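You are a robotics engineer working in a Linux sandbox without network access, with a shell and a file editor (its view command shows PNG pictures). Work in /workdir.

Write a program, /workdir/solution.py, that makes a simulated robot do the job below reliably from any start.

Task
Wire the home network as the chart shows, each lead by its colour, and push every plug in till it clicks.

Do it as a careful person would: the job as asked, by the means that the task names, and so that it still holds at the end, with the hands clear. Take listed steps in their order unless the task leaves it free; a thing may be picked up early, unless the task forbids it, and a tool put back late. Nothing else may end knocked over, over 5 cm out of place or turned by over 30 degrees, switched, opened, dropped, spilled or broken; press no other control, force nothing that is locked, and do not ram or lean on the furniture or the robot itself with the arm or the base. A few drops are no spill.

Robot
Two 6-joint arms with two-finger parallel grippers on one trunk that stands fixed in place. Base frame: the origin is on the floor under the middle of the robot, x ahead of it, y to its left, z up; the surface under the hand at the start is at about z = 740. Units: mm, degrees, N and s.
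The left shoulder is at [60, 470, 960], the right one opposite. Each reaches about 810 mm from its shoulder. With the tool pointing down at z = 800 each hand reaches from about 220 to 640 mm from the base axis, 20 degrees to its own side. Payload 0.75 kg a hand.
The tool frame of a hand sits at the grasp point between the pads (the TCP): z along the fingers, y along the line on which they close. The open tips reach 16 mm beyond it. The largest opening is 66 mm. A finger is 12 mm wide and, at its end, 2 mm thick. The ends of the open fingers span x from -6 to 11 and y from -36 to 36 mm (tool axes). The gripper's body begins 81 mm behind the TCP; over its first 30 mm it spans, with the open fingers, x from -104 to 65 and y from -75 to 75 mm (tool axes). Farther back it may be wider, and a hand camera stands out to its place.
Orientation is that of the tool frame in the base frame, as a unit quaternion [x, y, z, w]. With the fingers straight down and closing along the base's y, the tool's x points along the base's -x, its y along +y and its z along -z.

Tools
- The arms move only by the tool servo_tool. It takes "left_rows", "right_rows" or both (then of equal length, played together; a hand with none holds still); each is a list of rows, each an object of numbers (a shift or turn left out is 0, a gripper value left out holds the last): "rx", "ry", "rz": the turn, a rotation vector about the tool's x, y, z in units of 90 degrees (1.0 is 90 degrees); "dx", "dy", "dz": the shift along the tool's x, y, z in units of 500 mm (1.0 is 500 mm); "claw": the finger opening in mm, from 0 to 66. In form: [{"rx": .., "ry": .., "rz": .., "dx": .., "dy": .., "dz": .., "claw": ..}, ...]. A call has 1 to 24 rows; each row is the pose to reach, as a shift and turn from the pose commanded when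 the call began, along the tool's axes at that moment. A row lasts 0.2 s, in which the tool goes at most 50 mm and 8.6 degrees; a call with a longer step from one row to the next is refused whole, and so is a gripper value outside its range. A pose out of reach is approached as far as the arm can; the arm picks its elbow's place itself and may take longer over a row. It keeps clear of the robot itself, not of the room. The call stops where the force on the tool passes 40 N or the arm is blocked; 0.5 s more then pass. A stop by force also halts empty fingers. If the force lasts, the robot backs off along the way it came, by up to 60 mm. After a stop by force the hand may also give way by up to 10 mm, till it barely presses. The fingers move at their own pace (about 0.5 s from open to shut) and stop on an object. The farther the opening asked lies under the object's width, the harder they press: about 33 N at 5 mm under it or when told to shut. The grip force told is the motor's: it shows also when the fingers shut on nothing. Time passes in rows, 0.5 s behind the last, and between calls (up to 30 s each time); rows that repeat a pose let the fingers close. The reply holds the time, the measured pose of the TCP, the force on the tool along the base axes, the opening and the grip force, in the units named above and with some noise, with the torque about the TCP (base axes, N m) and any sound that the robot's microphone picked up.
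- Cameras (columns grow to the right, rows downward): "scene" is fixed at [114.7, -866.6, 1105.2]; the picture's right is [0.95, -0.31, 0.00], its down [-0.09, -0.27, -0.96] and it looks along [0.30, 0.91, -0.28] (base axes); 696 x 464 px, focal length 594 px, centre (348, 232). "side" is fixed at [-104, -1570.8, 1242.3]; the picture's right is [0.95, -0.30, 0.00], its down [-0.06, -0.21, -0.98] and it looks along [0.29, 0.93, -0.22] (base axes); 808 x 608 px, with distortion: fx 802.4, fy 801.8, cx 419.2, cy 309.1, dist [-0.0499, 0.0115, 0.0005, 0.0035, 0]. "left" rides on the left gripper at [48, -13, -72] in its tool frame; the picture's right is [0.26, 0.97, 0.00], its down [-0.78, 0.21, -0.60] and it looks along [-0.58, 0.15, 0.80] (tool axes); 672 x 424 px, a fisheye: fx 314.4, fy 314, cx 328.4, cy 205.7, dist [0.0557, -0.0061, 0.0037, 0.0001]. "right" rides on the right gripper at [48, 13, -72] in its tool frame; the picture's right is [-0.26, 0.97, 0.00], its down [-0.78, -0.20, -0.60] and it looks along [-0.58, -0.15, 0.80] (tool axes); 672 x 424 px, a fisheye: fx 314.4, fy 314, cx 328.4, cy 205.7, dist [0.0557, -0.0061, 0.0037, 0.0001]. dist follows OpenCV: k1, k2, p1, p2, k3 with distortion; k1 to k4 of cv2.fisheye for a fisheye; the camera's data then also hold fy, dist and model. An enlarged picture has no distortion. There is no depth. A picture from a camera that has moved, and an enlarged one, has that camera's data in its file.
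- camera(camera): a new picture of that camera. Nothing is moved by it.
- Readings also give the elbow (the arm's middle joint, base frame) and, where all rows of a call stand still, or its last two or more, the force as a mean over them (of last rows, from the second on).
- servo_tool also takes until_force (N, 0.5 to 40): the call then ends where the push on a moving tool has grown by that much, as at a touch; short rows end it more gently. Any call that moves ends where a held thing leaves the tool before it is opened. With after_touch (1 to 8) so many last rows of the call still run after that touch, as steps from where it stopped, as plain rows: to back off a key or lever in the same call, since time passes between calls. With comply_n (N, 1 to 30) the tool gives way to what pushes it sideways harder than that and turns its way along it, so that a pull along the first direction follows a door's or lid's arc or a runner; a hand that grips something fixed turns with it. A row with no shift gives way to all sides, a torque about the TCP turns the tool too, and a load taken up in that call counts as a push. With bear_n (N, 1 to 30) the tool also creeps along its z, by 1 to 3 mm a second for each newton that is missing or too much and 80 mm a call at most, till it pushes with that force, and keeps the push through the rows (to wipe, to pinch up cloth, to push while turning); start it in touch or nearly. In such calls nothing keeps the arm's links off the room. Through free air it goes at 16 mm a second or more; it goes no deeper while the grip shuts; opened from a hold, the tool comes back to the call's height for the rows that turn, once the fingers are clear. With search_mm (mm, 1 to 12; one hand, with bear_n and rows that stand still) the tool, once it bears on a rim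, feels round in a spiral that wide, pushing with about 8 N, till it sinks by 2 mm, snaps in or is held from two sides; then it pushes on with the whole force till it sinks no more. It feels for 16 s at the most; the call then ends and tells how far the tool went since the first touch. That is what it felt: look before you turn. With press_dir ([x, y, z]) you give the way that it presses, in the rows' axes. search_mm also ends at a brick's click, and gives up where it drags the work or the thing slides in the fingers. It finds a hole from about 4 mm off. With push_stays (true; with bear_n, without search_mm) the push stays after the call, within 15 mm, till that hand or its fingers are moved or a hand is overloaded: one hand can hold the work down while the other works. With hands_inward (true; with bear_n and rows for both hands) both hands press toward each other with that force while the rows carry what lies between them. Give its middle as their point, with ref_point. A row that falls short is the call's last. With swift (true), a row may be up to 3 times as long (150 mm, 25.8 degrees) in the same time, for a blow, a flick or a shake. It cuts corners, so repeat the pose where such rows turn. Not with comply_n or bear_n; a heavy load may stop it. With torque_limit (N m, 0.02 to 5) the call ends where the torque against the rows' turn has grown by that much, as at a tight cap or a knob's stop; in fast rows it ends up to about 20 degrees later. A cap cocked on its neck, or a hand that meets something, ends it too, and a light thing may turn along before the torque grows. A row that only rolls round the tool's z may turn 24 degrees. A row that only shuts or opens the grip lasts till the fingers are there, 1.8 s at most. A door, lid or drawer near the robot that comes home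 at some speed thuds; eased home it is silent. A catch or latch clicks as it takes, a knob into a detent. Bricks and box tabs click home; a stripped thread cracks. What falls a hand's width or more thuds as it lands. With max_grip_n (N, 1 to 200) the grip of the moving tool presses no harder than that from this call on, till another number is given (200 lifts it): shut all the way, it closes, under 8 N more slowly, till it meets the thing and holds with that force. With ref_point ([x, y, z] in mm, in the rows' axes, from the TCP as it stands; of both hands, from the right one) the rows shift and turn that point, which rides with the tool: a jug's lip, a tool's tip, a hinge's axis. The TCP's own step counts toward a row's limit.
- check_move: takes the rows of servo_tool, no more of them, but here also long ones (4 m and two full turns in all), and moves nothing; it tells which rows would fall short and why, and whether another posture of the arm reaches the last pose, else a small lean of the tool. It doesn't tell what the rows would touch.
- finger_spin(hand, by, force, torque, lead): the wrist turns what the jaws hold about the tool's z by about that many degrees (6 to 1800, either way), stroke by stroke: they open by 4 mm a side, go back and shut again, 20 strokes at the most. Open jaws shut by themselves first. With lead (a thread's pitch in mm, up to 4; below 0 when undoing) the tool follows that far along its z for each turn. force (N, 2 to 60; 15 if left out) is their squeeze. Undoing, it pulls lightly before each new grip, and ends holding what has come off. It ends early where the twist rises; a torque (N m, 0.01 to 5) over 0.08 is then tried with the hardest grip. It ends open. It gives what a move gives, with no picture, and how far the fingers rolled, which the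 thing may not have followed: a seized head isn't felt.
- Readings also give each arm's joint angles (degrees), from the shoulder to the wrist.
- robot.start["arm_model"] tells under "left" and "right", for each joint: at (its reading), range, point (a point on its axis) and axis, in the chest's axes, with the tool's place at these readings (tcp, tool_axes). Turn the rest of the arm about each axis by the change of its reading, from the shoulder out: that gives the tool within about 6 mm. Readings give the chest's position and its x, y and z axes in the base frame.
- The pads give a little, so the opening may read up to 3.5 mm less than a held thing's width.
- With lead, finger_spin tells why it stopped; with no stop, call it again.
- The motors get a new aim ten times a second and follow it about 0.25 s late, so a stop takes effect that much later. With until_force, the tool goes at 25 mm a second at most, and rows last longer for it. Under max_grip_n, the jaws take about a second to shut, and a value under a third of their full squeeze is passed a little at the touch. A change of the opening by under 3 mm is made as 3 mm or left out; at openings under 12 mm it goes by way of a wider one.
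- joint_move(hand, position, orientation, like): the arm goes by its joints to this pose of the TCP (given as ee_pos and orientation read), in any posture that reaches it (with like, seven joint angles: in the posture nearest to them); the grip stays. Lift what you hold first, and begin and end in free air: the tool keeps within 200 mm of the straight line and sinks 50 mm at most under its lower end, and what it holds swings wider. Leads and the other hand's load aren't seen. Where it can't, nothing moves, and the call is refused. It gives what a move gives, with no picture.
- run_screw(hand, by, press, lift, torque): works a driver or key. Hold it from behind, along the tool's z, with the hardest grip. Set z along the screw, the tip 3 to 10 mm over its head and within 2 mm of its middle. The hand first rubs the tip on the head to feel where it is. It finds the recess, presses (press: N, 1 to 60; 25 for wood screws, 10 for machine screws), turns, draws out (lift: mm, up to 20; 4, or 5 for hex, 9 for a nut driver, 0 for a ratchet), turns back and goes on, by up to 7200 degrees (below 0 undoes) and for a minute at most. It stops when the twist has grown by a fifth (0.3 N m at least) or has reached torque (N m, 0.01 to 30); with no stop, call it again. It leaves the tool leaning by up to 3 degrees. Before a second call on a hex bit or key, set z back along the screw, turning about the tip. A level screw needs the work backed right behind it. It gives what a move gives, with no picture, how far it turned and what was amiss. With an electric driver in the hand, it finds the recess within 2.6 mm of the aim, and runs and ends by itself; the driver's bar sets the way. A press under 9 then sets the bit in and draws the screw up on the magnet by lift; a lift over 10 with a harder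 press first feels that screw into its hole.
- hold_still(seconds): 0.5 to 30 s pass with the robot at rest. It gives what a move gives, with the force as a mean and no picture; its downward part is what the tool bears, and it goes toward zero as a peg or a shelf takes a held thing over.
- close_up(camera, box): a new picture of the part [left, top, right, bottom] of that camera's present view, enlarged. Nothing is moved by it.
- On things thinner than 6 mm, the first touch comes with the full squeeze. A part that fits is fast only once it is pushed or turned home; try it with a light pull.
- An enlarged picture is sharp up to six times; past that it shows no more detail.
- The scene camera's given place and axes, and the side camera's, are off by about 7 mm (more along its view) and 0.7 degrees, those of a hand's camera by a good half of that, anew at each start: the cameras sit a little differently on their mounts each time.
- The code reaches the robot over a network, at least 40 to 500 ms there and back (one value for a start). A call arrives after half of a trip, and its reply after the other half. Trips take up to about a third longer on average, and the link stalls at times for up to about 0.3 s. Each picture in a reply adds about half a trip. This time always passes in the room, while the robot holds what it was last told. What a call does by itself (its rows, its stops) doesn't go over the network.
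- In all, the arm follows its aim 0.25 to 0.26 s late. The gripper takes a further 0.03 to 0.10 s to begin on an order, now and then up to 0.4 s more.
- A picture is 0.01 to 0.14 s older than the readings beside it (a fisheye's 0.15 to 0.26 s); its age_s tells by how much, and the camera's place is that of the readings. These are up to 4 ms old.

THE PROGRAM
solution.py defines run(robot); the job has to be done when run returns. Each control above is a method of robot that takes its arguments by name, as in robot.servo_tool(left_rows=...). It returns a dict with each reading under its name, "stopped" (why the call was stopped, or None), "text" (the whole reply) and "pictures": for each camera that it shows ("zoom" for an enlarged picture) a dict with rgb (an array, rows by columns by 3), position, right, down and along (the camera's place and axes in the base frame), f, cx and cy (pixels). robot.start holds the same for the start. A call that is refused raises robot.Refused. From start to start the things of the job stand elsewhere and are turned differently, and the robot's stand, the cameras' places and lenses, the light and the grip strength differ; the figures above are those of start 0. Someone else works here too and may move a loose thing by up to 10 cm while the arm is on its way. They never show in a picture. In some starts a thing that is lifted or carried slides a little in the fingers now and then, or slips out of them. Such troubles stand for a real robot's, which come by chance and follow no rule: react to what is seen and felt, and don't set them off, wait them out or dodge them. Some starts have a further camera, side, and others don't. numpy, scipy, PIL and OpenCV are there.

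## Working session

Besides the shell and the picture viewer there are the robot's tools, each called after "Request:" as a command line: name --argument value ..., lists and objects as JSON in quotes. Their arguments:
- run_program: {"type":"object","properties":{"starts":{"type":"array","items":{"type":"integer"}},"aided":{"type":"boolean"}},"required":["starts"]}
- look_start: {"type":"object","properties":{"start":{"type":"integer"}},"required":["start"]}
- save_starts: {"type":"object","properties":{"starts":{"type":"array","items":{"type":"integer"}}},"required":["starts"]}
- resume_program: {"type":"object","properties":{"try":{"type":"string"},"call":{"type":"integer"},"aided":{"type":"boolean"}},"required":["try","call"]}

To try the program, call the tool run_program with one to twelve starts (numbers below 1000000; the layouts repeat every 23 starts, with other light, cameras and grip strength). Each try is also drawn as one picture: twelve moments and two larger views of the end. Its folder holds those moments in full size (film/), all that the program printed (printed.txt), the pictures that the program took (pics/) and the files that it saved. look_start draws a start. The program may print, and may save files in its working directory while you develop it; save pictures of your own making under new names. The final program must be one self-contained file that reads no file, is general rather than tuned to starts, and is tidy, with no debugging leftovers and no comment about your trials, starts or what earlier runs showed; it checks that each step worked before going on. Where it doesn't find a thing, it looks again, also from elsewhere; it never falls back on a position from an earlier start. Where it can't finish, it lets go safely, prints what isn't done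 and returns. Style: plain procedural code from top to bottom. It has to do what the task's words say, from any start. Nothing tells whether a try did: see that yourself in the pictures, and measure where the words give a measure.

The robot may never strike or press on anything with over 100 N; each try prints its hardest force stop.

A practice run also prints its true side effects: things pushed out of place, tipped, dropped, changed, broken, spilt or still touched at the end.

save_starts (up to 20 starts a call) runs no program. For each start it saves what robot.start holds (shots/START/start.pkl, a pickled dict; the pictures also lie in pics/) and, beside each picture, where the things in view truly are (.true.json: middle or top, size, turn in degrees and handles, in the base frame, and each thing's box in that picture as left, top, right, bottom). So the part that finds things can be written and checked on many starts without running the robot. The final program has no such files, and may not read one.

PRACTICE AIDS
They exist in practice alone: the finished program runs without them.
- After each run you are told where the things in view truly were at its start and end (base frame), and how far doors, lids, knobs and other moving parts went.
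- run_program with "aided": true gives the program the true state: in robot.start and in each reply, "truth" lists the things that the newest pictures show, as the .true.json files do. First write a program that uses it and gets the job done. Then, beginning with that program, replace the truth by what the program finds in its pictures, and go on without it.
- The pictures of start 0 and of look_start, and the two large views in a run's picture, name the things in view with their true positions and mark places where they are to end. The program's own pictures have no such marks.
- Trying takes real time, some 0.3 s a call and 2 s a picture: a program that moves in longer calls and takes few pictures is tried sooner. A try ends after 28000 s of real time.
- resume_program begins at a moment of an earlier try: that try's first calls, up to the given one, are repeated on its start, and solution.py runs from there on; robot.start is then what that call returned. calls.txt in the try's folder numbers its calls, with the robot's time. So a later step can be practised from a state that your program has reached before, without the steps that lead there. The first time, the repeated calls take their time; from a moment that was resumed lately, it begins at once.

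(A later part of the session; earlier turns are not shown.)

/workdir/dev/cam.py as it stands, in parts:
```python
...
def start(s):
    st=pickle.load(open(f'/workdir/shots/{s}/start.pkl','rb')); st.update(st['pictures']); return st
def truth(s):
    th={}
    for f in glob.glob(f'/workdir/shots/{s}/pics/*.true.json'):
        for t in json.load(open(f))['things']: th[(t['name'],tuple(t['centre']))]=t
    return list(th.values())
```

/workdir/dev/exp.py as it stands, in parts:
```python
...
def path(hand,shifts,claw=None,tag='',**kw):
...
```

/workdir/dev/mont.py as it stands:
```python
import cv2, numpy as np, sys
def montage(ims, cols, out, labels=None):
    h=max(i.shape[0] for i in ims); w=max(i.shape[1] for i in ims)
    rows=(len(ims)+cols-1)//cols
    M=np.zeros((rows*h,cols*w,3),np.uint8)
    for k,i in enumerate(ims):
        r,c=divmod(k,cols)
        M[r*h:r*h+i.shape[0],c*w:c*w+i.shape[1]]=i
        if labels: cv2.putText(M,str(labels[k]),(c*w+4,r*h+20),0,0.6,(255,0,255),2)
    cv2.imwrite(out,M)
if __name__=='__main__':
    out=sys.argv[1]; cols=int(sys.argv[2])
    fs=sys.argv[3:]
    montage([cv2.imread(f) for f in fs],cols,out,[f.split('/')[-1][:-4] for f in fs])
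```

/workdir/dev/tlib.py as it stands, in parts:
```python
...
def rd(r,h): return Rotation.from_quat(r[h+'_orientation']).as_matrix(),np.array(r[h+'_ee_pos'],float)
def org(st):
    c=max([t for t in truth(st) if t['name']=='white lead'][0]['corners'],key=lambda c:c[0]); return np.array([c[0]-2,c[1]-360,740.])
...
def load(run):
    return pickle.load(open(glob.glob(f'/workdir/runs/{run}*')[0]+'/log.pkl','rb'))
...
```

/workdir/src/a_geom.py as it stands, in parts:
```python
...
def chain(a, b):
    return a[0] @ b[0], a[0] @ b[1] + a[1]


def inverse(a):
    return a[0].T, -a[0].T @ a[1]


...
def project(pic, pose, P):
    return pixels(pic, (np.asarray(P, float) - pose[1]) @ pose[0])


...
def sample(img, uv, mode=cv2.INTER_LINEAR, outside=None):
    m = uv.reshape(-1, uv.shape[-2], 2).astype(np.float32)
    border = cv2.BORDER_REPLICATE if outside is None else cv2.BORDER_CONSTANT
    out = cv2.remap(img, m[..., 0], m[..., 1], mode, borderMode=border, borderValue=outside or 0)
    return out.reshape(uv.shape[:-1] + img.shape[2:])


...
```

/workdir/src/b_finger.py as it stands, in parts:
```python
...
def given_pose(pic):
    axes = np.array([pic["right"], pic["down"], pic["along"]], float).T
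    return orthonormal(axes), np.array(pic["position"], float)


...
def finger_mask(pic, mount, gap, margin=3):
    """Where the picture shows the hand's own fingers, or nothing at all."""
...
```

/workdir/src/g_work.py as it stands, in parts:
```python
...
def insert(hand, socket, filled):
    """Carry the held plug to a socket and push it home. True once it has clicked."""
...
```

```bash
cd /workdir && cat > dev/brief.sh <<'EOF'
#!/bin/sh
grep -E "STOP|> (pick_up|insert|put_down)|< (pick_up|insert|push_home|fit_to_insert) False|  plug |heard|chart" runs/$1*/log.txt | sed -E 's/ d \[[^]]*\] at \[[^]]*\]//; s/\[[ 0-9-]*\]$//' | cut -c1-${2:-170}
EOF
chmod +x dev/brief.sh; dev/brief.sh 011_start0 | grep -v "  plug .*t90$" | head -120
```

```text
[11] chart {'white': [0], 'yellow': [1, 2], 'blue': [3, 6], 'green': [4, 7], 'red': [5, 8]}
[22]   plug green@[-127.1   72.2    7.4] h-5 1.15 1.0 TRUE [-127.   72.    8.] h-6.0 t88
 [22] > pick_up left white@[-83.1 237.2   7.6] h11 25 False 
 [37] > insert left 0 
   [51] . l nose [  8.7 240.4  32.7] [ 0.7  2.4 -0.1] F [-22.2   6.6   6.1] gap 13.8 {'bear_n': 18, 'comply_n': 3}  ['heard: snap'] 
[67]   plug green@[-126.9   72.2    7.4] h-5 1.16 0.98 TRUE [-127.   72.    8.] h-6.0 t88
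 [67] > pick_up right red@[-132.2 -131.2    7.5] h27 25 False 
 [79] > insert right 5 
   [96] . r nose [ 14.  -75.4  30.1] [-1.3  4.5  2.8] F [-22.7  -4.4   8.7] gap 14.1 {'bear_n': 30, 'comply_n': 3}  ['heard: snap'] 
 [98] . r  F [ 7.6 11.9 -2.4] gap 41.1  STOP stopped in row 9 (right hand): the force on the tool passed its limit at 40 N (the readings are from after the  
[111]   plug green@[-126.6   72.7    7.4] h-5 1.15 1.0 TRUE [-127.   72.    8.] h-6.0 t88
 [111] > pick_up right red@[ -75.3 -225.1    7.4] h-21 20 False [0,5]
 [126] > insert right 8 [0,5]
   [144] . r nose [  13.6 -385.7   31.1] [-0.2  2.2  0.6] F [-18.1  -1.7   3.8] gap 13.8 {'bear_n': 18, 'comply_n': 3}  ['heard: snap'] 
[157]   plug green@[-126.5   72.5    7.4] h-5 1.15 1.0 TRUE [-127.   72.    8.] h-6.0 t88
 [157] > pick_up left yellow@[-50.5 100.3   7.6] h-5 25 False [0,5,8]
 [170] > insert left 1 [0,5,8]
   [187] . l nose [ 12.7 179.8  32.2] [-0.1  1.8 -0.2] F [-17.9   6.7   3.6] gap 13.8 {'bear_n': 18, 'comply_n': 3}  ['heard: snap'] 
[201]   plug green@[-125.3   73.9    7.4] h-10 1.16 1.0 TRUE [-126.   74.    8.] h-11.0 t86
 [201] > pick_up left yellow@[-43.6  -4.1   7.6] h-25 25 False [0,5,8,1]
 [214] > insert left 2 [0,5,8,1]
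   [233] . l nose [13.3 74.8 30.7] [ 0.3  2.5 -1.1] F [-19.5   5.3   7.5] gap 13.9 {'bear_n': 24, 'comply_n': 3}  ['heard: snap'] 
[248]   plug green@[-115.5   92.8    7.4] h-1 1.04 1.0 TRUE [-116.   93.    8.] h-1.0 t86
 [248] > pick_up right blue@[-113.2 -424.4    7.5] h-5 20 False [0,5,8,1,2]
 [260] > insert right 6 [0,5,8,1,2]
   [274] . r nose [  12.9 -180.6   31.5] [-1.4  4.   1.5] F [-22.8  -8.5  -0.9] gap 13.9 {'bear_n': 24, 'comply_n': 3}  ['heard: snap'] 
[289]   plug green@[-115.9   93.1    7.5] h-1 1.04 1.0 TRUE [-116.   93.    8.] h-1.0 t86
 [289] > pick_up right blue@[-117.5 -277.5    7.6] h-85 40 False [0,5,8,1,2,6]
 [302] > put_down right <[-120.     0.     7.5] [0. 0. 0.]>
[321]   plug blue@[-118.   -43.7    7.6] h14 0.87 0.72 TRUE [-125.  -39.   12.] h22.0 t89
[321]   plug green@[-116.4   93.3    7.4] h-1 1.06 1.0 TRUE [-116.   93.    8.] h-1.0 t86
 [321] > pick_up left blue@[-118.   -43.7    7.6] h14 35 False [0,5,8,1,2,6]
 [326] < pick_up False
[340]   plug blue@[-118.7  -44.3    7.6] h14 0.88 0.72 TRUE [-125.  -39.   12.] h22.0 t89
[340]   plug green@[-115.8   93.1    7.4] h-1 1.05 1.0 TRUE [-116.   93.    8.] h-1.0 t86
 [340] > pick_up left blue@[-118.7  -44.3    7.6] h14 35 False [0,5,8,1,2,6]
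 [344] < pick_up False
[358]   plug blue@[-118.6  -43.7    7.6] h15 0.91 0.7 TRUE [-125.  -39.   12.] h22.0 t89
[358]   plug green@[-115.4   93.     7.5] h-2 1.05 1.0 TRUE [-116.   93.    8.] h-1.0 t86
 [358] > pick_up left blue@[-118.6  -43.7    7.6] h15 35 False [0,5,8,1,2,6]
 [362] < pick_up False
[375]   plug blue@[-127.1  -51.5    7.5] h18 0.92 0.78 TRUE [-125.  -39.   12.] h22.0 t89
[375]   plug green@[-115.4   93.     7.4] h-1 1.04 1.0 TRUE [-116.   93.    8.] h-1.0 t86
 [375] > pick_up left blue@[-127.1  -51.5    7.5] h18 35 False [0,5,8,1,2,6]
 [380] < pick_up False
[394]   plug blue@[-120.7  -43.8    7.5] h16 0.9 0.72 TRUE [-125.  -39.   12.] h22.0 t89
[394]   plug green@[-115.6   93.     7.4] h-1 1.03 1.0 TRUE [-116.   93.    8.] h-1.0 t86
 [394] > pick_up left blue@[-120.7  -43.8    7.5] h16 35 False [0,5,8,1,2,6]
 [398] < pick_up False
[412]   plug blue@[-118.7  -43.4    7.6] h16 0.92 0.74 TRUE [-125.  -39.   12.] h22.0 t89
[412]   plug green@[-115.5   93.1    7.5] h-1 1.03 0.98 TRUE [-116.   93.    8.] h-1.0 t86
 [412] > pick_up left blue@[-118.7  -43.4    7.6] h16 35 False [0,5,8,1,2,6]
 [417] < pick_up False
[430]   plug blue@[-118.3  -42.8    7.6] h16 0.9 0.73 TRUE [-125.  -39.   12.] h22.0 t89
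[430]   plug green@[-115.4   93.     7.4] h-2 1.03 1.0 TRUE [-116.   93.    8.] h-1.0 t86
 [430] > pick_up left blue@[-118.3  -42.8    7.6] h16 35 False [0,5,8,1,2,6]
 [435] < pick_up False
[447]   plug blue@[-118.4  -42.5    7.5] h18 0.9 0.67 TRUE [-125.  -39.   12.] h22.0 t89
[447]   plug green@[-115.8   93.1    7.5] h-1 1.06 1.0 TRUE [-116.   93.    8.] h-1.0 t86
 [447] > pick_up left blue@[-118.4  -42.5    7.5] h18 35 False [0,5,8,1,2,6]
 [452] < pick_up False
[467]   plug blue@[-120.   -43.8    7.6] h16 0.92 0.72 TRUE [-125.  -39.   12.] h22.0 t89
[467]   plug green@[-115.3   93.     7.4] h-1 1.04 1.0 TRUE [-116.   93.    8.] h-1.0 t86
 [467] > pick_up left blue@[-120.   -43.8    7.6] h16 35 False [0,5,8,1,2,6]
 [472] < pick_up False
[488]   plug blue@[-126.4  -52.8    7.5] h16 0.9 0.8 TRUE [-125.  -39.   12.] h22.0 t89
[488]   plug green@[-115.7   93.     7.4] h-1 1.01 1.0 TRUE [-116.   93.    8.] h-1.0 t86
 [488] > pick_up left blue@[-126.4  -52.8    7.5] h16 35 False [0,5,8,1,2,6]
 [493] < pick_up False
[506]   plug blue@[-125.3  -52.3    7.5] h16 0.9 0.77 TRUE [-125.  -39.   12.] h22.0 t89
[506]   plug green@[-115.3   93.     7.4] h-1 1.04 1.0 TRUE [-116.   93.    8.] h-1.0 t86
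 [506] > pick_up left green@[-116.1  183.1    7.5] h-7 35 False [0,5,8,1,2,6]
 [518] > insert left 4 [0,5,8,1,2,6]
   [540] . l nose [ 12.4 -26.4  31. ] [-0.3  2.6 -4. ] F [-24.   13.8   5.4] gap 13.9 {'bear_n': 24, 'comply_n': 3}  ['heard: snap'] 
 [544] . l  F [ 0.7 -1.3 -2.1] gap 32.0  STOP stopped in row 3 (left hand): the arm was blocked; the commanded pose is now the measured one  
[559]   plug green@[-70.7  34.4   7.6] h113 1.01 1.0 TRUE [-75.  34.   9.] h108.0 t80
 [559] > pick_up left green@[-70.7  34.4   7.6] h113 -10 False [0,5,8,1,2,6,4]
 [572] > put_down left <[-170.     0.     7.5] [0. 0. 0.]>
  [575] . l nose [-106.9   38.    65.4] [ 2.  -1.3  4.7] F [-1.1  4.1 -1.1] gap 13.8  STOP stopped in row 4 (left hand): the arm was blocked; the commanded pose is now th
[591]   plug blue@[-137.6  -53.5    7.5] h47 0.93 0.78 TRUE [-135.  -38.   11.] h49.0 t87
[591]   plug green@[-72.2  57.7   7.5] h34 0.68 0.62 TRUE [-78.  56.  14.] h41.0 t71
 [591] > pick_up right green@[-72.2  57.7   7.5] h34 40 False [0,5,8,1,2,6,4]
 [596] < pick_up False
[608]   plug blue@[-126.2  -50.9    7.5] h45 0.9 0.75 TRUE [-135.  -38.   11.] h49.0 t87
[608]   plug green@[-73.3  56.9   7.5] h34 0.71 0.62 TRUE [-78.  56.  14.] h41.0 t71
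 [608] > pick_up right green@[-73.3  56.9   7.5] h34 40 False [0,5,8,1,2,6,4]
 [614] < pick_up False
[627]   plug blue@[-125.5  -49.7    7.5] h46 0.9 0.73 TRUE [-135.  -38.   11.] h49.0 t87
[627]   plug green@[-74.   56.8   7.5] h35 0.71 0.58 TRUE [-78.  56.  14.] h41.0 t71
 [627] > pick_up right green@[-74.   56.8   7.5] h35 40 False [0,5,8,1,2,6,4]
 [632] < pick_up False
[644]   plug blue@[-123.5  -49.2    7.6] h46 0.87 0.77 TRUE [-135.  -38.   11.] h49.0 t87
[644]   plug green@[-74.   56.8   7.5] h34 0.73 0.67 TRUE [-78.  56.  14.] h41.0 t71
 [644] > pick_up right green@[-74.   56.8   7.5] h34 40 False [0,5,8,1,2,6,4]
 [649] < pick_up False
[660]   plug blue@[-121.   -48.4    7.5] h47 0.9 0.71 TRUE [-135.  -38.   11.] h49.0 t87
[660]   plug green@[-76.2  55.4   7.5] h37 0.72 0.64 TRUE [-78.  56.  14.] h41.0 t71
 [660] > pick_up right green@[-76.2  55.4   7.5] h37 40 False [0,5,8,1,2,6,4]
 [665] < pick_up False
[678]   plug blue@[-126.5  -50.3    7.5] h46 0.89 0.78 TRUE [-135.  -38.   11.] h49.0 t87
[678]   plug green@[-74.2  56.8   7.5] h35 0.73 0.6 TRUE [-78.  56.  14.] h41.0 t71
 [678] > pick_up right green@[-74.2  56.8   7.5] h35 40 False [0,5,8,1,2,6,4]
 [683] < pick_up False
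[694]   plug blue@[-126.5  -50.9    7.6] h46 0.89 0.7 TRUE [-135.  -38.   11.] h49.0 t87
[694]   plug green@[-76.6  55.    7.5] h38 0.65 0.64 TRUE [-78.  56.  14.] h41.0 t71
 [694] > pick_up right green@[-76.6  55.    7.5] h38 35 False [0,5,8,1,2,6,4]
 [699] < pick_up False
[710]   plug blue@[-130.7  -50.8    7.5] h46 0.89 0.71 TRUE [-135.  -38.   11.] h49.0 t87
[710]   plug green@[-76.9  55.2   7.5] h38 0.64 0.62 TRUE [-78.  56.  14.] h41.0 t71
 [710] > pick_up right green@[-76.9  55.2   7.5] h38 35 False [0,5,8,1,2,6,4]
 [715] < pick_up False
[727]   plug blue@[-128.8  -50.2    7.6] h46 0.91 0.71 TRUE [-135.  -38.   11.] h49.0 t87
[727]   plug green@[-73.8  57.2   7.5] h34 0.7 0.63 TRUE [-78.  56.  14.] h41.0 t71
 [727] > pick_up right green@[-73.8  57.2   7.5] h34 40 False [0,5,8,1,2,6,4]
 [732] < pick_up False
[745]   plug blue@[-124.   -50.2    7.5] h46 0.87 0.71 TRUE [-135.  -38.   11.] h49.0 t87
 [745] > pick_up right blue@[-124.   -50.2    7.5] h46 25 False [0,5,8,1,2,6,4]
 [750] < pick_up False
[763]   plug blue@[-129.9  -46.6    7.5] h46 0.91 0.7 TRUE [-135.  -38.   11.] h49.0 t87
[763]   plug green@[-72.5  57.7   7.5] h33 0.64 0.68 TRUE [-78.  56.  14.] h41.0 t71
```

```bash
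cd /workdir && cat > dev/last.py <<'EOF'
import sys,re,glob,pickle,cv2,numpy as np
sys.path.insert(0,'/workdir/dev')
from mont import montage
ims=[];lab=[]
for run in sys.argv[1:]:
    d=glob.glob(f'/workdir/runs/{run}')[0]; L=pickle.load(open(d+'/log.pkl','rb'))['pics']
    idx=[i for i,p in enumerate(L) if p.get('model')=='fisheye' and p['tool'][1][2]>230 and abs(p['read'][1][1])<120 and 'prior' in p][-2:]
    for i in idx: ims.append(cv2.imdecode(L[i]['jpg'],1)[:300,:,::-1]); lab.append(f'{run} {i}')
montage(ims,2,'/workdir/viz/a.png',lab)
EOF
python3 dev/last.py 011_start0 011_start3 011_start10 011_start34
```

```text
(no output)
```

View /workdir/viz/a.png

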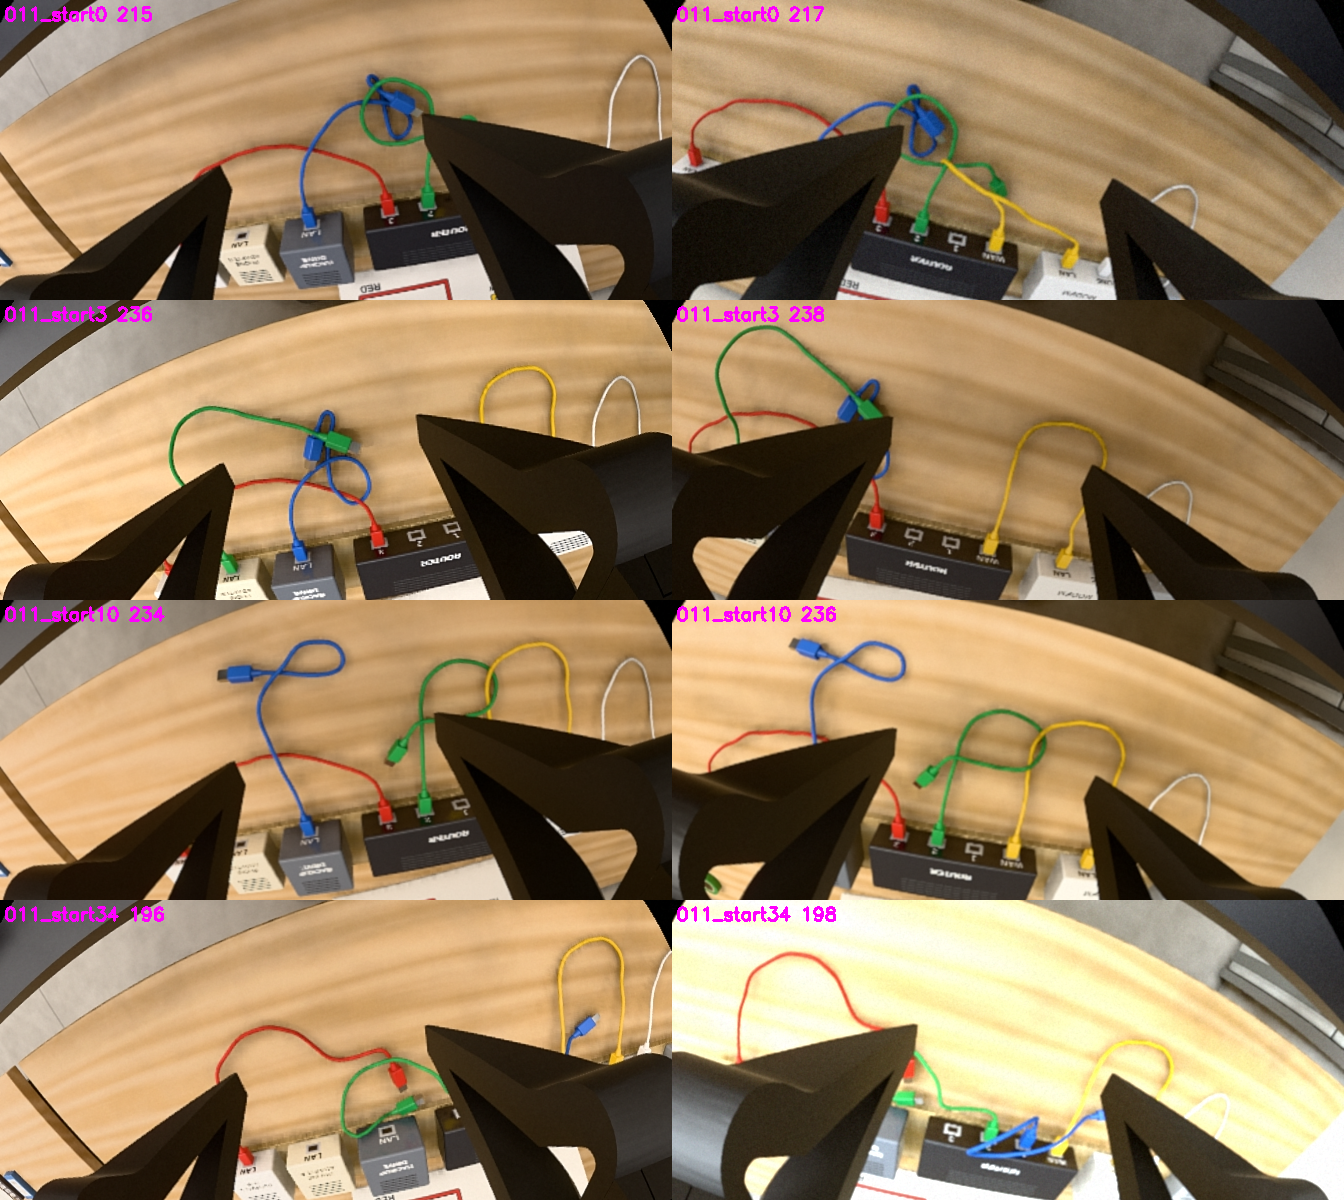

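```bash
cd /workdir && python3 - <<'EOF'
import sys,json; sys.path.insert(0,'/workdir/dev')
from tlib import *
for s in range(23):
    O=org(s); T=truth(s); line=f"{s:2d} O{int(O[0])},{int(O[1]):4d} "
    for c in ('blue','red','yellow','green','white'):
        P=sorted([(np.array(t['centre'])-O,(t['yaw']+270)%360-180) for t in T if t['name']==c+' plug'],key=lambda a:a[0][1])
        line+=f"| {c[0]} "+' '.join(f"{p[0]:4.0f},{p[1]:4.0f},{h:3.0f}{'^' if p[2]>8.5 else ' '}" for p,h in P)
    print(line)
EOF
python3 - <<'EOF'
import sys,json; sys.path.insert(0,'/workdir/dev')
from tlib import *
ims=[]
for s in range(23):
    st=start(s); O=org(s); best=None
    x,y=np.arange(60,-340,-2.0),np.arange(450,-500,-2.0)
    acc=np.zeros((len(x),len(y),3)); w=np.zeros((len(x),len(y),1))+1e-6
    for n in('left','right'):
        pic=st['pictures'][n]; R,p=given_pose(pic); cam=(R,p-O)
        G=np.stack(np.broadcast_arrays(x[:,None],y[None],4.0),-1); uv=project(pic,cam,G)
        m=finger_mask(pic,chain(inverse(rd(st,n)),given_pose(pic)),66,6)
        ok=sample((~m).astype(np.uint8),uv,cv2.INTER_NEAREST,0)>0
        ww=ok/np.linalg.norm(G-cam[1],axis=2)
        sel=ww>w[...,0]; acc[sel]=sample(pic['rgb'],uv)[sel]; w[sel,0]=ww[sel]
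    ims.append(acc[:,:,::-1].astype(np.uint8))
montage(ims,4,'/workdir/viz/a.png',list(range(23)))
EOF
```

```text
 0 O525,  35 | b -116,-424, -5  -107,-314, -5 | r  -82,-228, 27  -133,-131, 27 | y  -51, -10,  0   -51, 100,  0 | g -127,  72, -6  -116, 182, -6 | w  -85, 236,  8 
 1 O525, -15 | b -120,-399, 14  -146,-292, 14 | r -115,-240,-13   -90,-133,-13 | y  -83,  12,-18   -50, 117,-16 | g -124,  66,  0  -126, 176,  1 | w  -58, 266,  0 
 2 O525,  35 | b -103,-404, 17  -136,-299, 17 | r -189,-147,-33  -130, -55,-33 | y  -62, -77, -8   -47,  32, -8 | g  -66,  71, -2   -62, 181, -2 | w  -89, 273, -3 
 3 O525,  35 | b -169,-282,-24  -125,-217,-39 | r  -72,-242,  6   -91,-128,  9 | y -126, -79,-16   -97,  27,-16 | g  -80,  87,-12   -56, 195,-12 | w  -89, 243,  7 
 4 O525, -15 | b -111,-433,  9  -129,-324,  9 | r -109,-266,-11   -87,-158,-11 | y  -91, -90, 10  -110,  19, 10 | g  -57,  59,  9   -73, 168,  9 | w  -93, 282,  5 
 5 O525, -15 | b -103,-388, 11  -124,-280, 11 | r  -49,-256,  5   -59,-147,  5 | y  -63, -86,  6   -74,  24,  6 | g -116, 103,-21   -77, 206,-21 | w  -48, 256,  2 
 6 O525,  85 | b -110,-404,-29   -55,-309,-26 | r  -83,-257,-15   -63,-149,-11 | y -111, -97, -6   -99,  12, -6 | g  -90, 115,-16   -61, 221,-16 | w  -99, 295,  7 
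 7 O475,  35 | b  -97,-287, -9   -80,-178, -8 | r -173,-138,-36  -106, -46,-35 | y  -44, -96,  7   -63,  13,  9 | g  -88,  51, -1   -86, 161, -1 | w  -76, 233,  6 
 8 O525,  85 | b  -77,-316,  9   -94,-208,  9 | r  -73,-156, -2   -70, -46, -2 | y  -74,-103, -7   -57,   6, -9 | g -137, -11,-16  -112,  97,-14 | w  -59, 226,  2 
 9 O525,  35 | b -191,-279,-23  -142,-182,-24 | r -104,-231, -9   -88,-123, -5 | y  -78,  -1, -4   -67, 109, -4 | g -117, -51,-13   -92,  56,-13 | w  -89, 260,  8 
10 O525,  35 | b -127,-344,-10  -116,-210, -2 | r  -76,-268, 20  -116,-166, 19 | y  -55,  24, 20  -109, 122, 18 | g  -86, -29,  5   -74,  82,  7 | w  -47, 265,  2 
11 O525, 135 | b  -88,-417, 21  -127,-314, 21 | r -161,-172, -4  -144, -63, -7 | y  -48, -88, 13   -91,  19, 12 | g -102, -34, -8   -81,  81, -2 | w  -77, 233, -2 
12 O475,  85 | b  -78,-290, 19  -104,-184, 16 | r  -76,-236,  1   -57,-118, -1 | y  -69,  13, -6   -57, 123, -6 | g  -82, -32,  5   -92,  78,  5 | w  -77, 261, -5 
13 O525,  35 | b -144,-416, 12  -167,-308, 12 | r  -68,-242,  7   -81,-133,  7 | y  -69, -95, 11   -90,  13, 11 | g -116,  59,-18   -82, 164,-18 | w  -47, 275, -6 
14 O525,  35 | b  -80,-414, 26  -129,-316, 26 | r  -92,-148,-18   -58, -43,-18 | y -110,  23,-23   -68, 116,-25 | g  -57,  66, -3   -47, 176, -5 | w  -68, 277,  7 
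15 O525,  35 | b  -45,-401,  3   -51,-291,  3 | r -155,-151,  0  -156, -41,  1 | y  -96, -77,  6  -107,  32,  6 | g  -59, 105, 27  -109, 203, 27 | w  -53, 258, -7 
16 O525, -65 | b  -56,-427, 19   -92,-323, 19 | r  -86,-243,  8  -102,-134,  8 | y  -84, -91, 20  -121,  12, 20 | g  -61, -40, -7   -49,  69, -7 | w  -95, 298, -4 
17 O525,  85 | b -144,-330, 16  -174,-224, 16 | r -109,-268,  3  -114,-158,  3 | y  -59, -85,  9   -77,  24,  9 | g  -57, 115, 11   -78, 223, 11 | w  -76, 274, -3 
18 O475,  85 | b  -92,-397, 16  -122,-291, 16 | r -120,-249, -8  -105,-140, -8 | y  -56,-103,  3   -67,   8,  0 | g -107, -35,-11  -102,  72,-11 | w  -51, 227, -3 
19 O525,  35 | b -114,-400, 28  -166,-303, 28 | r -147,-182, 12  -169, -76, 11 | y  -89, -91,-14   -63,  15,-14 | g  -74, -39, 21  -114,  63, 21 | w  -42, 266,  4 
20 O525, -15 | b -109,-442,-14   -83,-335,-14 | r  -56,-168, 20   -94, -65, 20 | y  -76,  32, -9   -63, 142, -9 | g -116, -10,-32   -41,  81,-33 | w  -67, 237,  2 
21 O525,  35 | b  -57,-447, 15   -86,-341, 15 | r  -55,-241, -2   -51,-132, -2 | y  -86, -78,  5  -122,  54, 15 | g -142, -38,-42   -74,  90,-27 | w  -68, 274, -4 
22 O525,  35 | b -115,-401,-28   -63,-304,-28 | r  -54,-165, -1   -52, -55, -1 | y  -57,  15, 12   -80, 122, 12 | g -152, -15,  6  -163,  95,  6 | w  -91, 254, -5 
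```

View /workdir/viz/a.png

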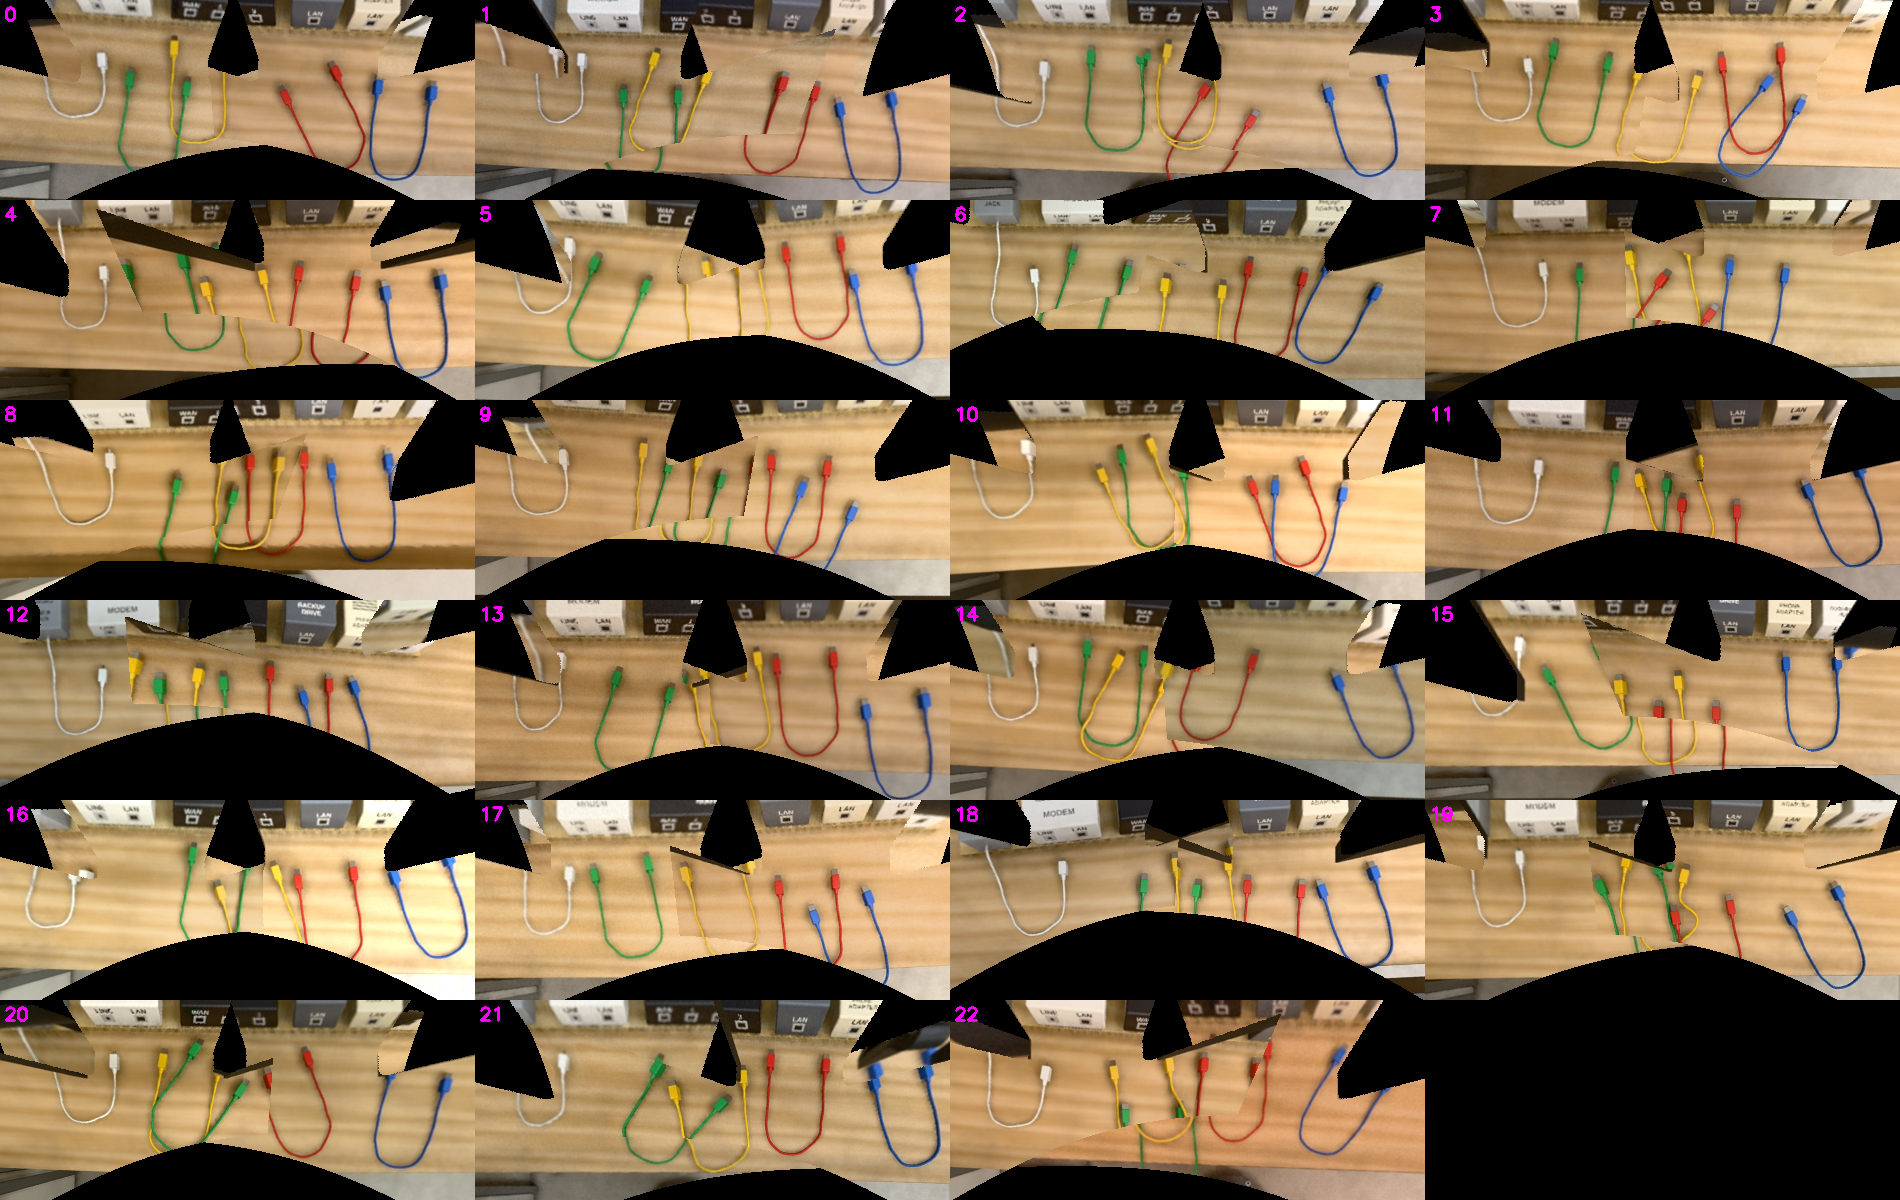

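```bash
cd /workdir; grep -E "^ *\[(8[0-9]|9[0-9]|100|101|53[0-9]|54[0-6]|57[2-8])\]" runs/011_start0/log.txt | grep -v "fit pic" | cut -c1-250; echo; grep -n STOP runs/011_start34/log.txt | cut -c1-260 | head -12
```

```text
  [80] . r d [85.  22.   3.9] at [-66.6 -76.7  88.9] nose [-40.1 -76.8  75.6] [ 0.5 -0.4 -0.3] F [-2.7 -3.3  0.7] gap 13.8    [-22  52  67]
  [81] . r d [ -4.8   1.9 -14.4] at [-70.6 -70.6  78.3] nose [-44.  -70.6  65.1] [ 1.  -0.5 -0.5] F [ 1.2 -0.2  0.2] gap 13.8    [-23  51  68]
  [83] look pic 21 right True (178, 0.93) [-521.5  -41.7 -742.3] [-2.3 -0.1  1. ]
  [83] held True <[-69.3 -69.8  64.5] [ 1.1  0.7 -0.1]> TRUE [-69. -70.  65.] h0.0 t89
  [83] < fit_to_insert True
  [84] . r d [ 32.5  -5.6 -31. ] at [-41.3 -77.4  41.4] nose [-15.5 -77.5  27.8] [-0.5  0.   0.2] F [-3.1 -4.5 -0.2] gap 13.8    [-24  50  66]
  [85] . r d [2.5 2.5 5.2] at [-39.  -74.2  48.1] nose [-13.2 -74.3  34.5] [-0.5  0.   0.3] F [-2.3 -4.   0.9] gap 13.8    [-23  51  65]
  [87] look pic 23 right True (171, 0.99) [-521.5  -41.3 -741.9] [-2.1  0.1  0.9]
  [87] held True <[-37.5 -73.9  35.1] [-0.5  0.2  0.1]> TRUE [-37. -74.  35.] h0.0 t90
  [87] < fit_to_insert True
  [88] . r d [ 7.5 -1.1 -2. ] at [-31.9 -75.   46.1] nose [ -6.4 -75.1  32.6] [-0.5  0.2  0.1] F [-3.  -4.3  1.6] gap 13.8    [-23  52  64]
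  [89] . r d [3.4 0.1 0.4] at [-29.1 -74.3  46.3] nose [ -3.6 -74.4  32.8] [-0.5  0.2  0.1] F [-2.9 -3.7  0.2] gap 13.8    [-23  52  64]
  [90] . r d [ 1.  -0.6  0.2] at [-27.3 -75.4  46.9] nose [ -1.8 -75.5  33.4] [-0.4  0.2 -0. ] F [-3.7 -4.6  0.6] gap 13.8    [-23  52  64]
  [91] . r d [-0.8  0.5 -0.4] at [-28.4 -75.1  46.4] nose [ -2.9 -75.1  32.8] [-0.3  0.4  0.2] F [-3.5 -4.8  1.1] gap 13.8    [-23  52  64]
  [91] > push_home right False
   [92] . r d [0. 0. 0.] at [-22.9 -74.7  44.7] nose [  2.4 -75.   30.8] [-0.9  1.2 -0.3] F [-11.4  -9.7   6. ] gap 13.8 {'bear_n': 8, 'comply_n': 3}   [-21  54  62]
   [93] . r d [0. 0. 0.] at [-18.8 -75.2  45.3] nose [  6.3 -75.4  31. ] [-1.1  2.   0.3] F [-16.6 -12.7   4.5] gap 13.8 {'bear_n': 13, 'comply_n': 3}   [-20  56  60]
   [94] . r d [0. 0. 0.] at [-17.4 -76.   45.5] nose [  7.5 -75.8  30.9] [-1.2  2.7  1.1] F [-16.8 -12.4  -0.6] gap 13.8 {'bear_n': 18, 'comply_n': 3}   [-19  56  58]
   [95] . r d [0. 0. 0.] at [-13.2 -76.6  45.7] nose [ 11.5 -75.9  30.7] [-1.5  3.5  2.5] F [-22.7 -12.1   1.5] gap 13.8 {'bear_n': 24, 'comply_n': 3}   [-18  57  55]
   [96] . r d [0. 0. 0.] at [-10.4 -76.3  45.5] nose [ 14.  -75.4  30.1] [-1.3  4.5  2.8] F [-22.7  -4.4   8.7] gap 14.1 {'bear_n': 30, 'comply_n': 3}  ['heard: snap'] [-16  58  53]
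  [96] < push_home True
 [96] < insert True
 [97] . r d [0. 0. 0.] at [ -8.4 -73.3  46.7] nose [ 16.1 -71.8  31.5] [-0.5  4.   3.7] F [-15.7   2.2  -4.8] gap 31.5    [-16  57  53]
 [98] . r d [-18.3   1.6  59.9] at [ -9.8 -89.3  54.5]  F [ 7.6 11.9 -2.4] gap 41.1  STOP stopped in row 9 (right hand): the force on the tool passed its limit at 40 N (the readings are from after the  [-17  56  54]
 [99] . r d [ 1.3  1.5 65.4] at [-14.4 -92.1 102.6]  F [ 0.3  0.6 -2.5] gap 35.4    [-16  64  51]
 [100] . r d [ 4.5  2.7 17.4] at [ -9.5 -89.5 125.1]  F [ 0.3 -1.3 -0.7] gap 35.4    [-15  67  49]
 [101] . r d [-178.4 -255.2  196.4] at [-235.4 -350.7  253.1]  F [ 2.9  1.3 -1.4] gap 35.4    [ 0 74 34]
  [530] . l d [11.3  6.6 -3.4] at [-40.4 -30.3  48. ] nose [ -9.9 -30.8  34.6] [-0.8  0.1 -0.8] F [-4.9  9.6  0.9] gap 13.9    [-39  50  74]
  [531] . l d [ 7.   5.7 -1.6] at [-35.7 -29.2  46.7] nose [ -5.2 -30.   33.3] [-1.   0.1 -1.3] F [-3.5  8.3  0.7] gap 13.9    [-39  49  73]
  [532] . l d [ 2.8  5.  -0.3] at [-34.  -27.9  47.7] nose [ -3.5 -29.   34.3] [-1.1  0.  -1.7] F [-4.2  7.5  0.6] gap 13.9    [-39  49  73]
  [533] . l d [ 1.   4.  -1.4] at [-35.8 -26.4  46.8] nose [ -5.3 -27.7  33.5] [-1.2 -0.  -2. ] F [-3.2  6.   1.2] gap 13.8    [-39  48  73]
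  [534] . l d [ 2.8  2.6 -0.5] at [-33.8 -24.2  47. ] nose [ -3.3 -25.6  33.7] [-1.4 -0.2 -2.3] F [-3.2  6.1  1.3] gap 13.8    [-39  47  73]
  [535] . l d [ 0.8  0.6 -0.7] at [-33.3 -24.4  46.8] nose [ -2.8 -25.8  33.5] [-1.4 -0.2 -2.3] F [-2.5  4.9  1.2] gap 13.8    [-39  47  73]
  [536] . l d [ 0.3  0.8 -0.5] at [-33.2 -23.7  46.3] nose [ -2.7 -25.2  33. ] [-1.4 -0.2 -2.4] F [-2.3  5.2  1.6] gap 13.8    [-39  47  73]
  [536] > push_home left False
   [537] . l d [0. 0. 0.] at [-27.9 -25.1  45.3] nose [  2.5 -26.3  31.8] [-1.1  0.4 -2. ] F [-7.6  4.5  8.9] gap 13.9 {'bear_n': 8, 'comply_n': 3}   [-38  48  71]
   [538] . l d [0. 0. 0.] at [-23.1 -24.9  45.8] nose [  7.1 -26.2  31.8] [-0.8  1.2 -2.4] F [-17.3  14.8   4.1] gap 13.9 {'bear_n': 13, 'comply_n': 3}   [-36  49  69]
   [539] . l d [0. 0. 0.] at [-20.3 -24.3  45.7] nose [  9.7 -26.1  31.3] [-0.7  2.  -3.3] F [-19.   14.4   2.3] gap 13.9 {'bear_n': 18, 'comply_n': 3}   [-35  49  66]
   [540] . l d [0. 0. 0.] at [-17.4 -24.3  45.7] nose [ 12.4 -26.4  31. ] [-0.3  2.6 -4. ] F [-24.   13.8   5.4] gap 13.9 {'bear_n': 24, 'comply_n': 3}  ['heard: snap'] [-33  50  64]
  [540] < push_home True
 [540] < insert True
 [541] . l d [0. 0. 0.] at [-12.6 -26.5  49.2] nose [ 17.3 -29.   34.8] [-1.3  1.9 -4.4] F [-14.6   5.2  -1.3] gap 32.2    [-33  49  63]
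 [542] . l d [-17.1  -2.5  60.2] at [-19.6 -10.6  79.1]  F [ 0.3 -3.8 -7.3] gap 31.7    [-33  52  62]
 [543] . l d [ 1.3 -1.7 40.8] at [-21.8  -6.4  89. ]  F [  5.1 -10.7 -12.2] gap 31.7    [-31  57  58]
 [544] . l d [ 3.2 -4.4 30.9] at [-27.9  -8.9 100.4]  F [ 0.7 -1.3 -2.1] gap 32.0  STOP stopped in row 3 (left hand): the arm was blocked; the commanded pose is now the measured one  [-29  61  57]
 [545] . l d [0. 0. 0.] at [-27.9  -9.  100.4]  F [-1.4  1.5  0.6] gap 65.9    [-29  61  56]
[545] < work_on filled [0, 5, 8, 1, 2, 6, 4]
 [546] look pic 147 right False (54, 0.83) [-521.   -39.1 -741.1] [-2.3  0.2  1.3]
  [572] . l d [ 2.6 -1.8 61.9] at [-82.2  43.   54.5] nose [-88.   61.6  39.6] [ -2.5   3.6 106.4] F [ 0.8 -1.2 -2.9] gap 13.8    [  3  57 147]
 [572] < pick_up True
 [572] > put_down left <[-170.     0.     7.5] [0. 0. 0.]>
  [573] . l d [ 0.  -0.1 25.5] at [-82.2  42.9  78.4] nose [-88.1  61.5  63.6] [ -2.4   3.5 106.6] F [ 1.1  0.4 -3.5] gap 13.8    [  3  61 147]
  [574] . l d [-25.5  91.   -0.8] at [-125.9   33.2   87.2] nose [-105.2   35.3   74.3] [ 0.8 -1.9  5.3] F [ 2.  12.8 -4.4] gap 13.9    [ 0 73 53]
  [575] . l d [-40.9 -32.6  -7.4] at [-127.5   35.9   78.5] nose [-106.9   38.    65.4] [ 2.  -1.3  4.7] F [-1.1  4.1 -1.1] gap 13.8  STOP stopped in row 4 (left hand): the arm was blocked; the commanded pose is now the measured one  [ 0 74 53]
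  [576] . l d [0. 0. 0.] at [-127.1   34.6   78.8] nose [-106.5   36.7   65.8] [ 1.5 -1.5  4.7] F [ 2.6 -1.7  0. ] gap 27.8    [ 0 73 53]
  [577] . l d [ 1.1 -1.  60. ] at [-133.6   32.4  127.3]  F [ 1.4 -1.5 -1.6] gap 27.8    [ 0 82 53]
 [577] < put_down None
 [578] . l d [-101.6  260.7   95.9] at [-230.2  276.9  272.2]  F [ 3.4 -2.6  0. ] gap 27.8    [ 0 78 33]

470:   [314] . l d [0. 0. 0.] at [-17.4  74.4  41.6] nose [11.  74.7 32.6] [ 0.3  1.1 -0. ] F [-0.9 -0.3  5.2] gap 13.8 {'bear_n': 10, 'search_mm': 3} STOP stopped in row 6 (left hand): it sank and bears again, or is held from two sides; the commanded pose is 
548:   [370] . l d [0. 0. 0.] at [-15.9 -76.   46.7] nose [  6.8 -75.5  32.4] [ 1.7  1.7 -0.1] F [-1.4  0.7 -2.9] gap 13.8 {'bear_n': 10, 'search_mm': 3} STOP stopped in row 6 (left hand): it sank and bears again, or is held from two sides; the commanded pose 
552:   [374] . l d [0. 0. 0.] at [-13.3 -76.3  46.4] nose [  8.3 -75.9  30.5] [ 3.3  5.9 -1.4] F [-0.1 -0.2  6.3] gap 13.9 {'bear_n': 24, 'comply_n': 3} STOP stopped in row 5 (left hand): the force on the tool passed its limit at 40 N (the readings are from af
553:   [375] . l d [0. 0. 0.] at [-12.2 -76.8  46.3] nose [  8.8 -75.7  29.6] [ 4.5  8.1 -0.6] F [ 0.9 -2.   7. ] gap 14.1 {'bear_n': 30, 'comply_n': 3} STOP stopped in row 5 (left hand): the force on the tool passed its limit at 40 N (the readings are from af
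554:   [376] . l d [0. 0. 0.] at [-11.1 -77.6  46.1] nose [  9.2 -75.7  28.6] [ 6.2 10.6  0.2] F [ 2.6 -2.   6.2] gap 14.4 {'bear_n': 30, 'comply_n': 3} STOP stopped in row 5 (left hand): the force on the tool passed its limit at 40 N (the readings are from af
662:   [449] . r d [0. 0. 0.] at [ -18.4 -179.9   44.3] nose [   7.3 -180.4   32.1] [-0.9  1.3 -0.5] F [-0.5 -1.1  4.3] gap 13.8 {'bear_n': 10, 'search_mm': 3} STOP stopped in row 6 (right hand): it sank and bears again, or is held from two sides; the commande
748:  [515] . r d [ 47.8 -84.8  -4.6] at [ -88.6 -317.2   43.6] nose [ -61.4 -321.5   30.6] [-1.2  1.8 -8.4] F [ 3.2  4.2 -0.7] gap 13.9  STOP stopped in row 6 (right hand): the force on the tool passed its limit at 40 N (the readings are from after the  [-33 
752:  [517] . r d [-1. -0. 17.] at [ -84.6 -314.5   69.8] nose [ -57.4 -318.6   56.6] [-1.7  2.3 -7.7] F [ 13.2   9.1 -12.8] gap 13.9  STOP stopped in row 2 (right hand): the force on the tool passed its limit at 40 N (the readings are from after the  [-30  41
754:  [519] . r d [ 2.7  1.9 59.9] at [ -84.9 -319.1   79.3]  F [  6.3   5.2 -10.1] gap 29.3  STOP stopped in row 8 (right hand): the force on the tool passed its limit at 40 N (the readings are from after the  [-26  47  67]
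757: [521] . r d [ 1.7  1.4 35.4] at [ -82.5 -319.5   85.3]  F [ 10.5   8.9 -13.7] gap 32.2  STOP stopped in row 2 (right hand): the force on the tool passed its limit at 45 N (the readings are from after the  [-24  51  64]
761: [524] . r d [ 0.5  8.6 25. ] at [ -81.1 -330.    98.3]  F [  9.4   6.8 -15.8] gap 65.9  STOP stopped in row 3 (right hand): the force on the tool passed its limit at 46 N (the readings are from after the  [-22  58  62]
764: [527] . r d [ 3.4  3.  21.7] at [ -81.2 -331.2   97.3]  F [ 10.4   8.  -17.7] gap 66.1  STOP stopped in row 3 (right hand): the force on the tool passed its limit at 53 N (the readings are from after the  [-21  60  62]
```

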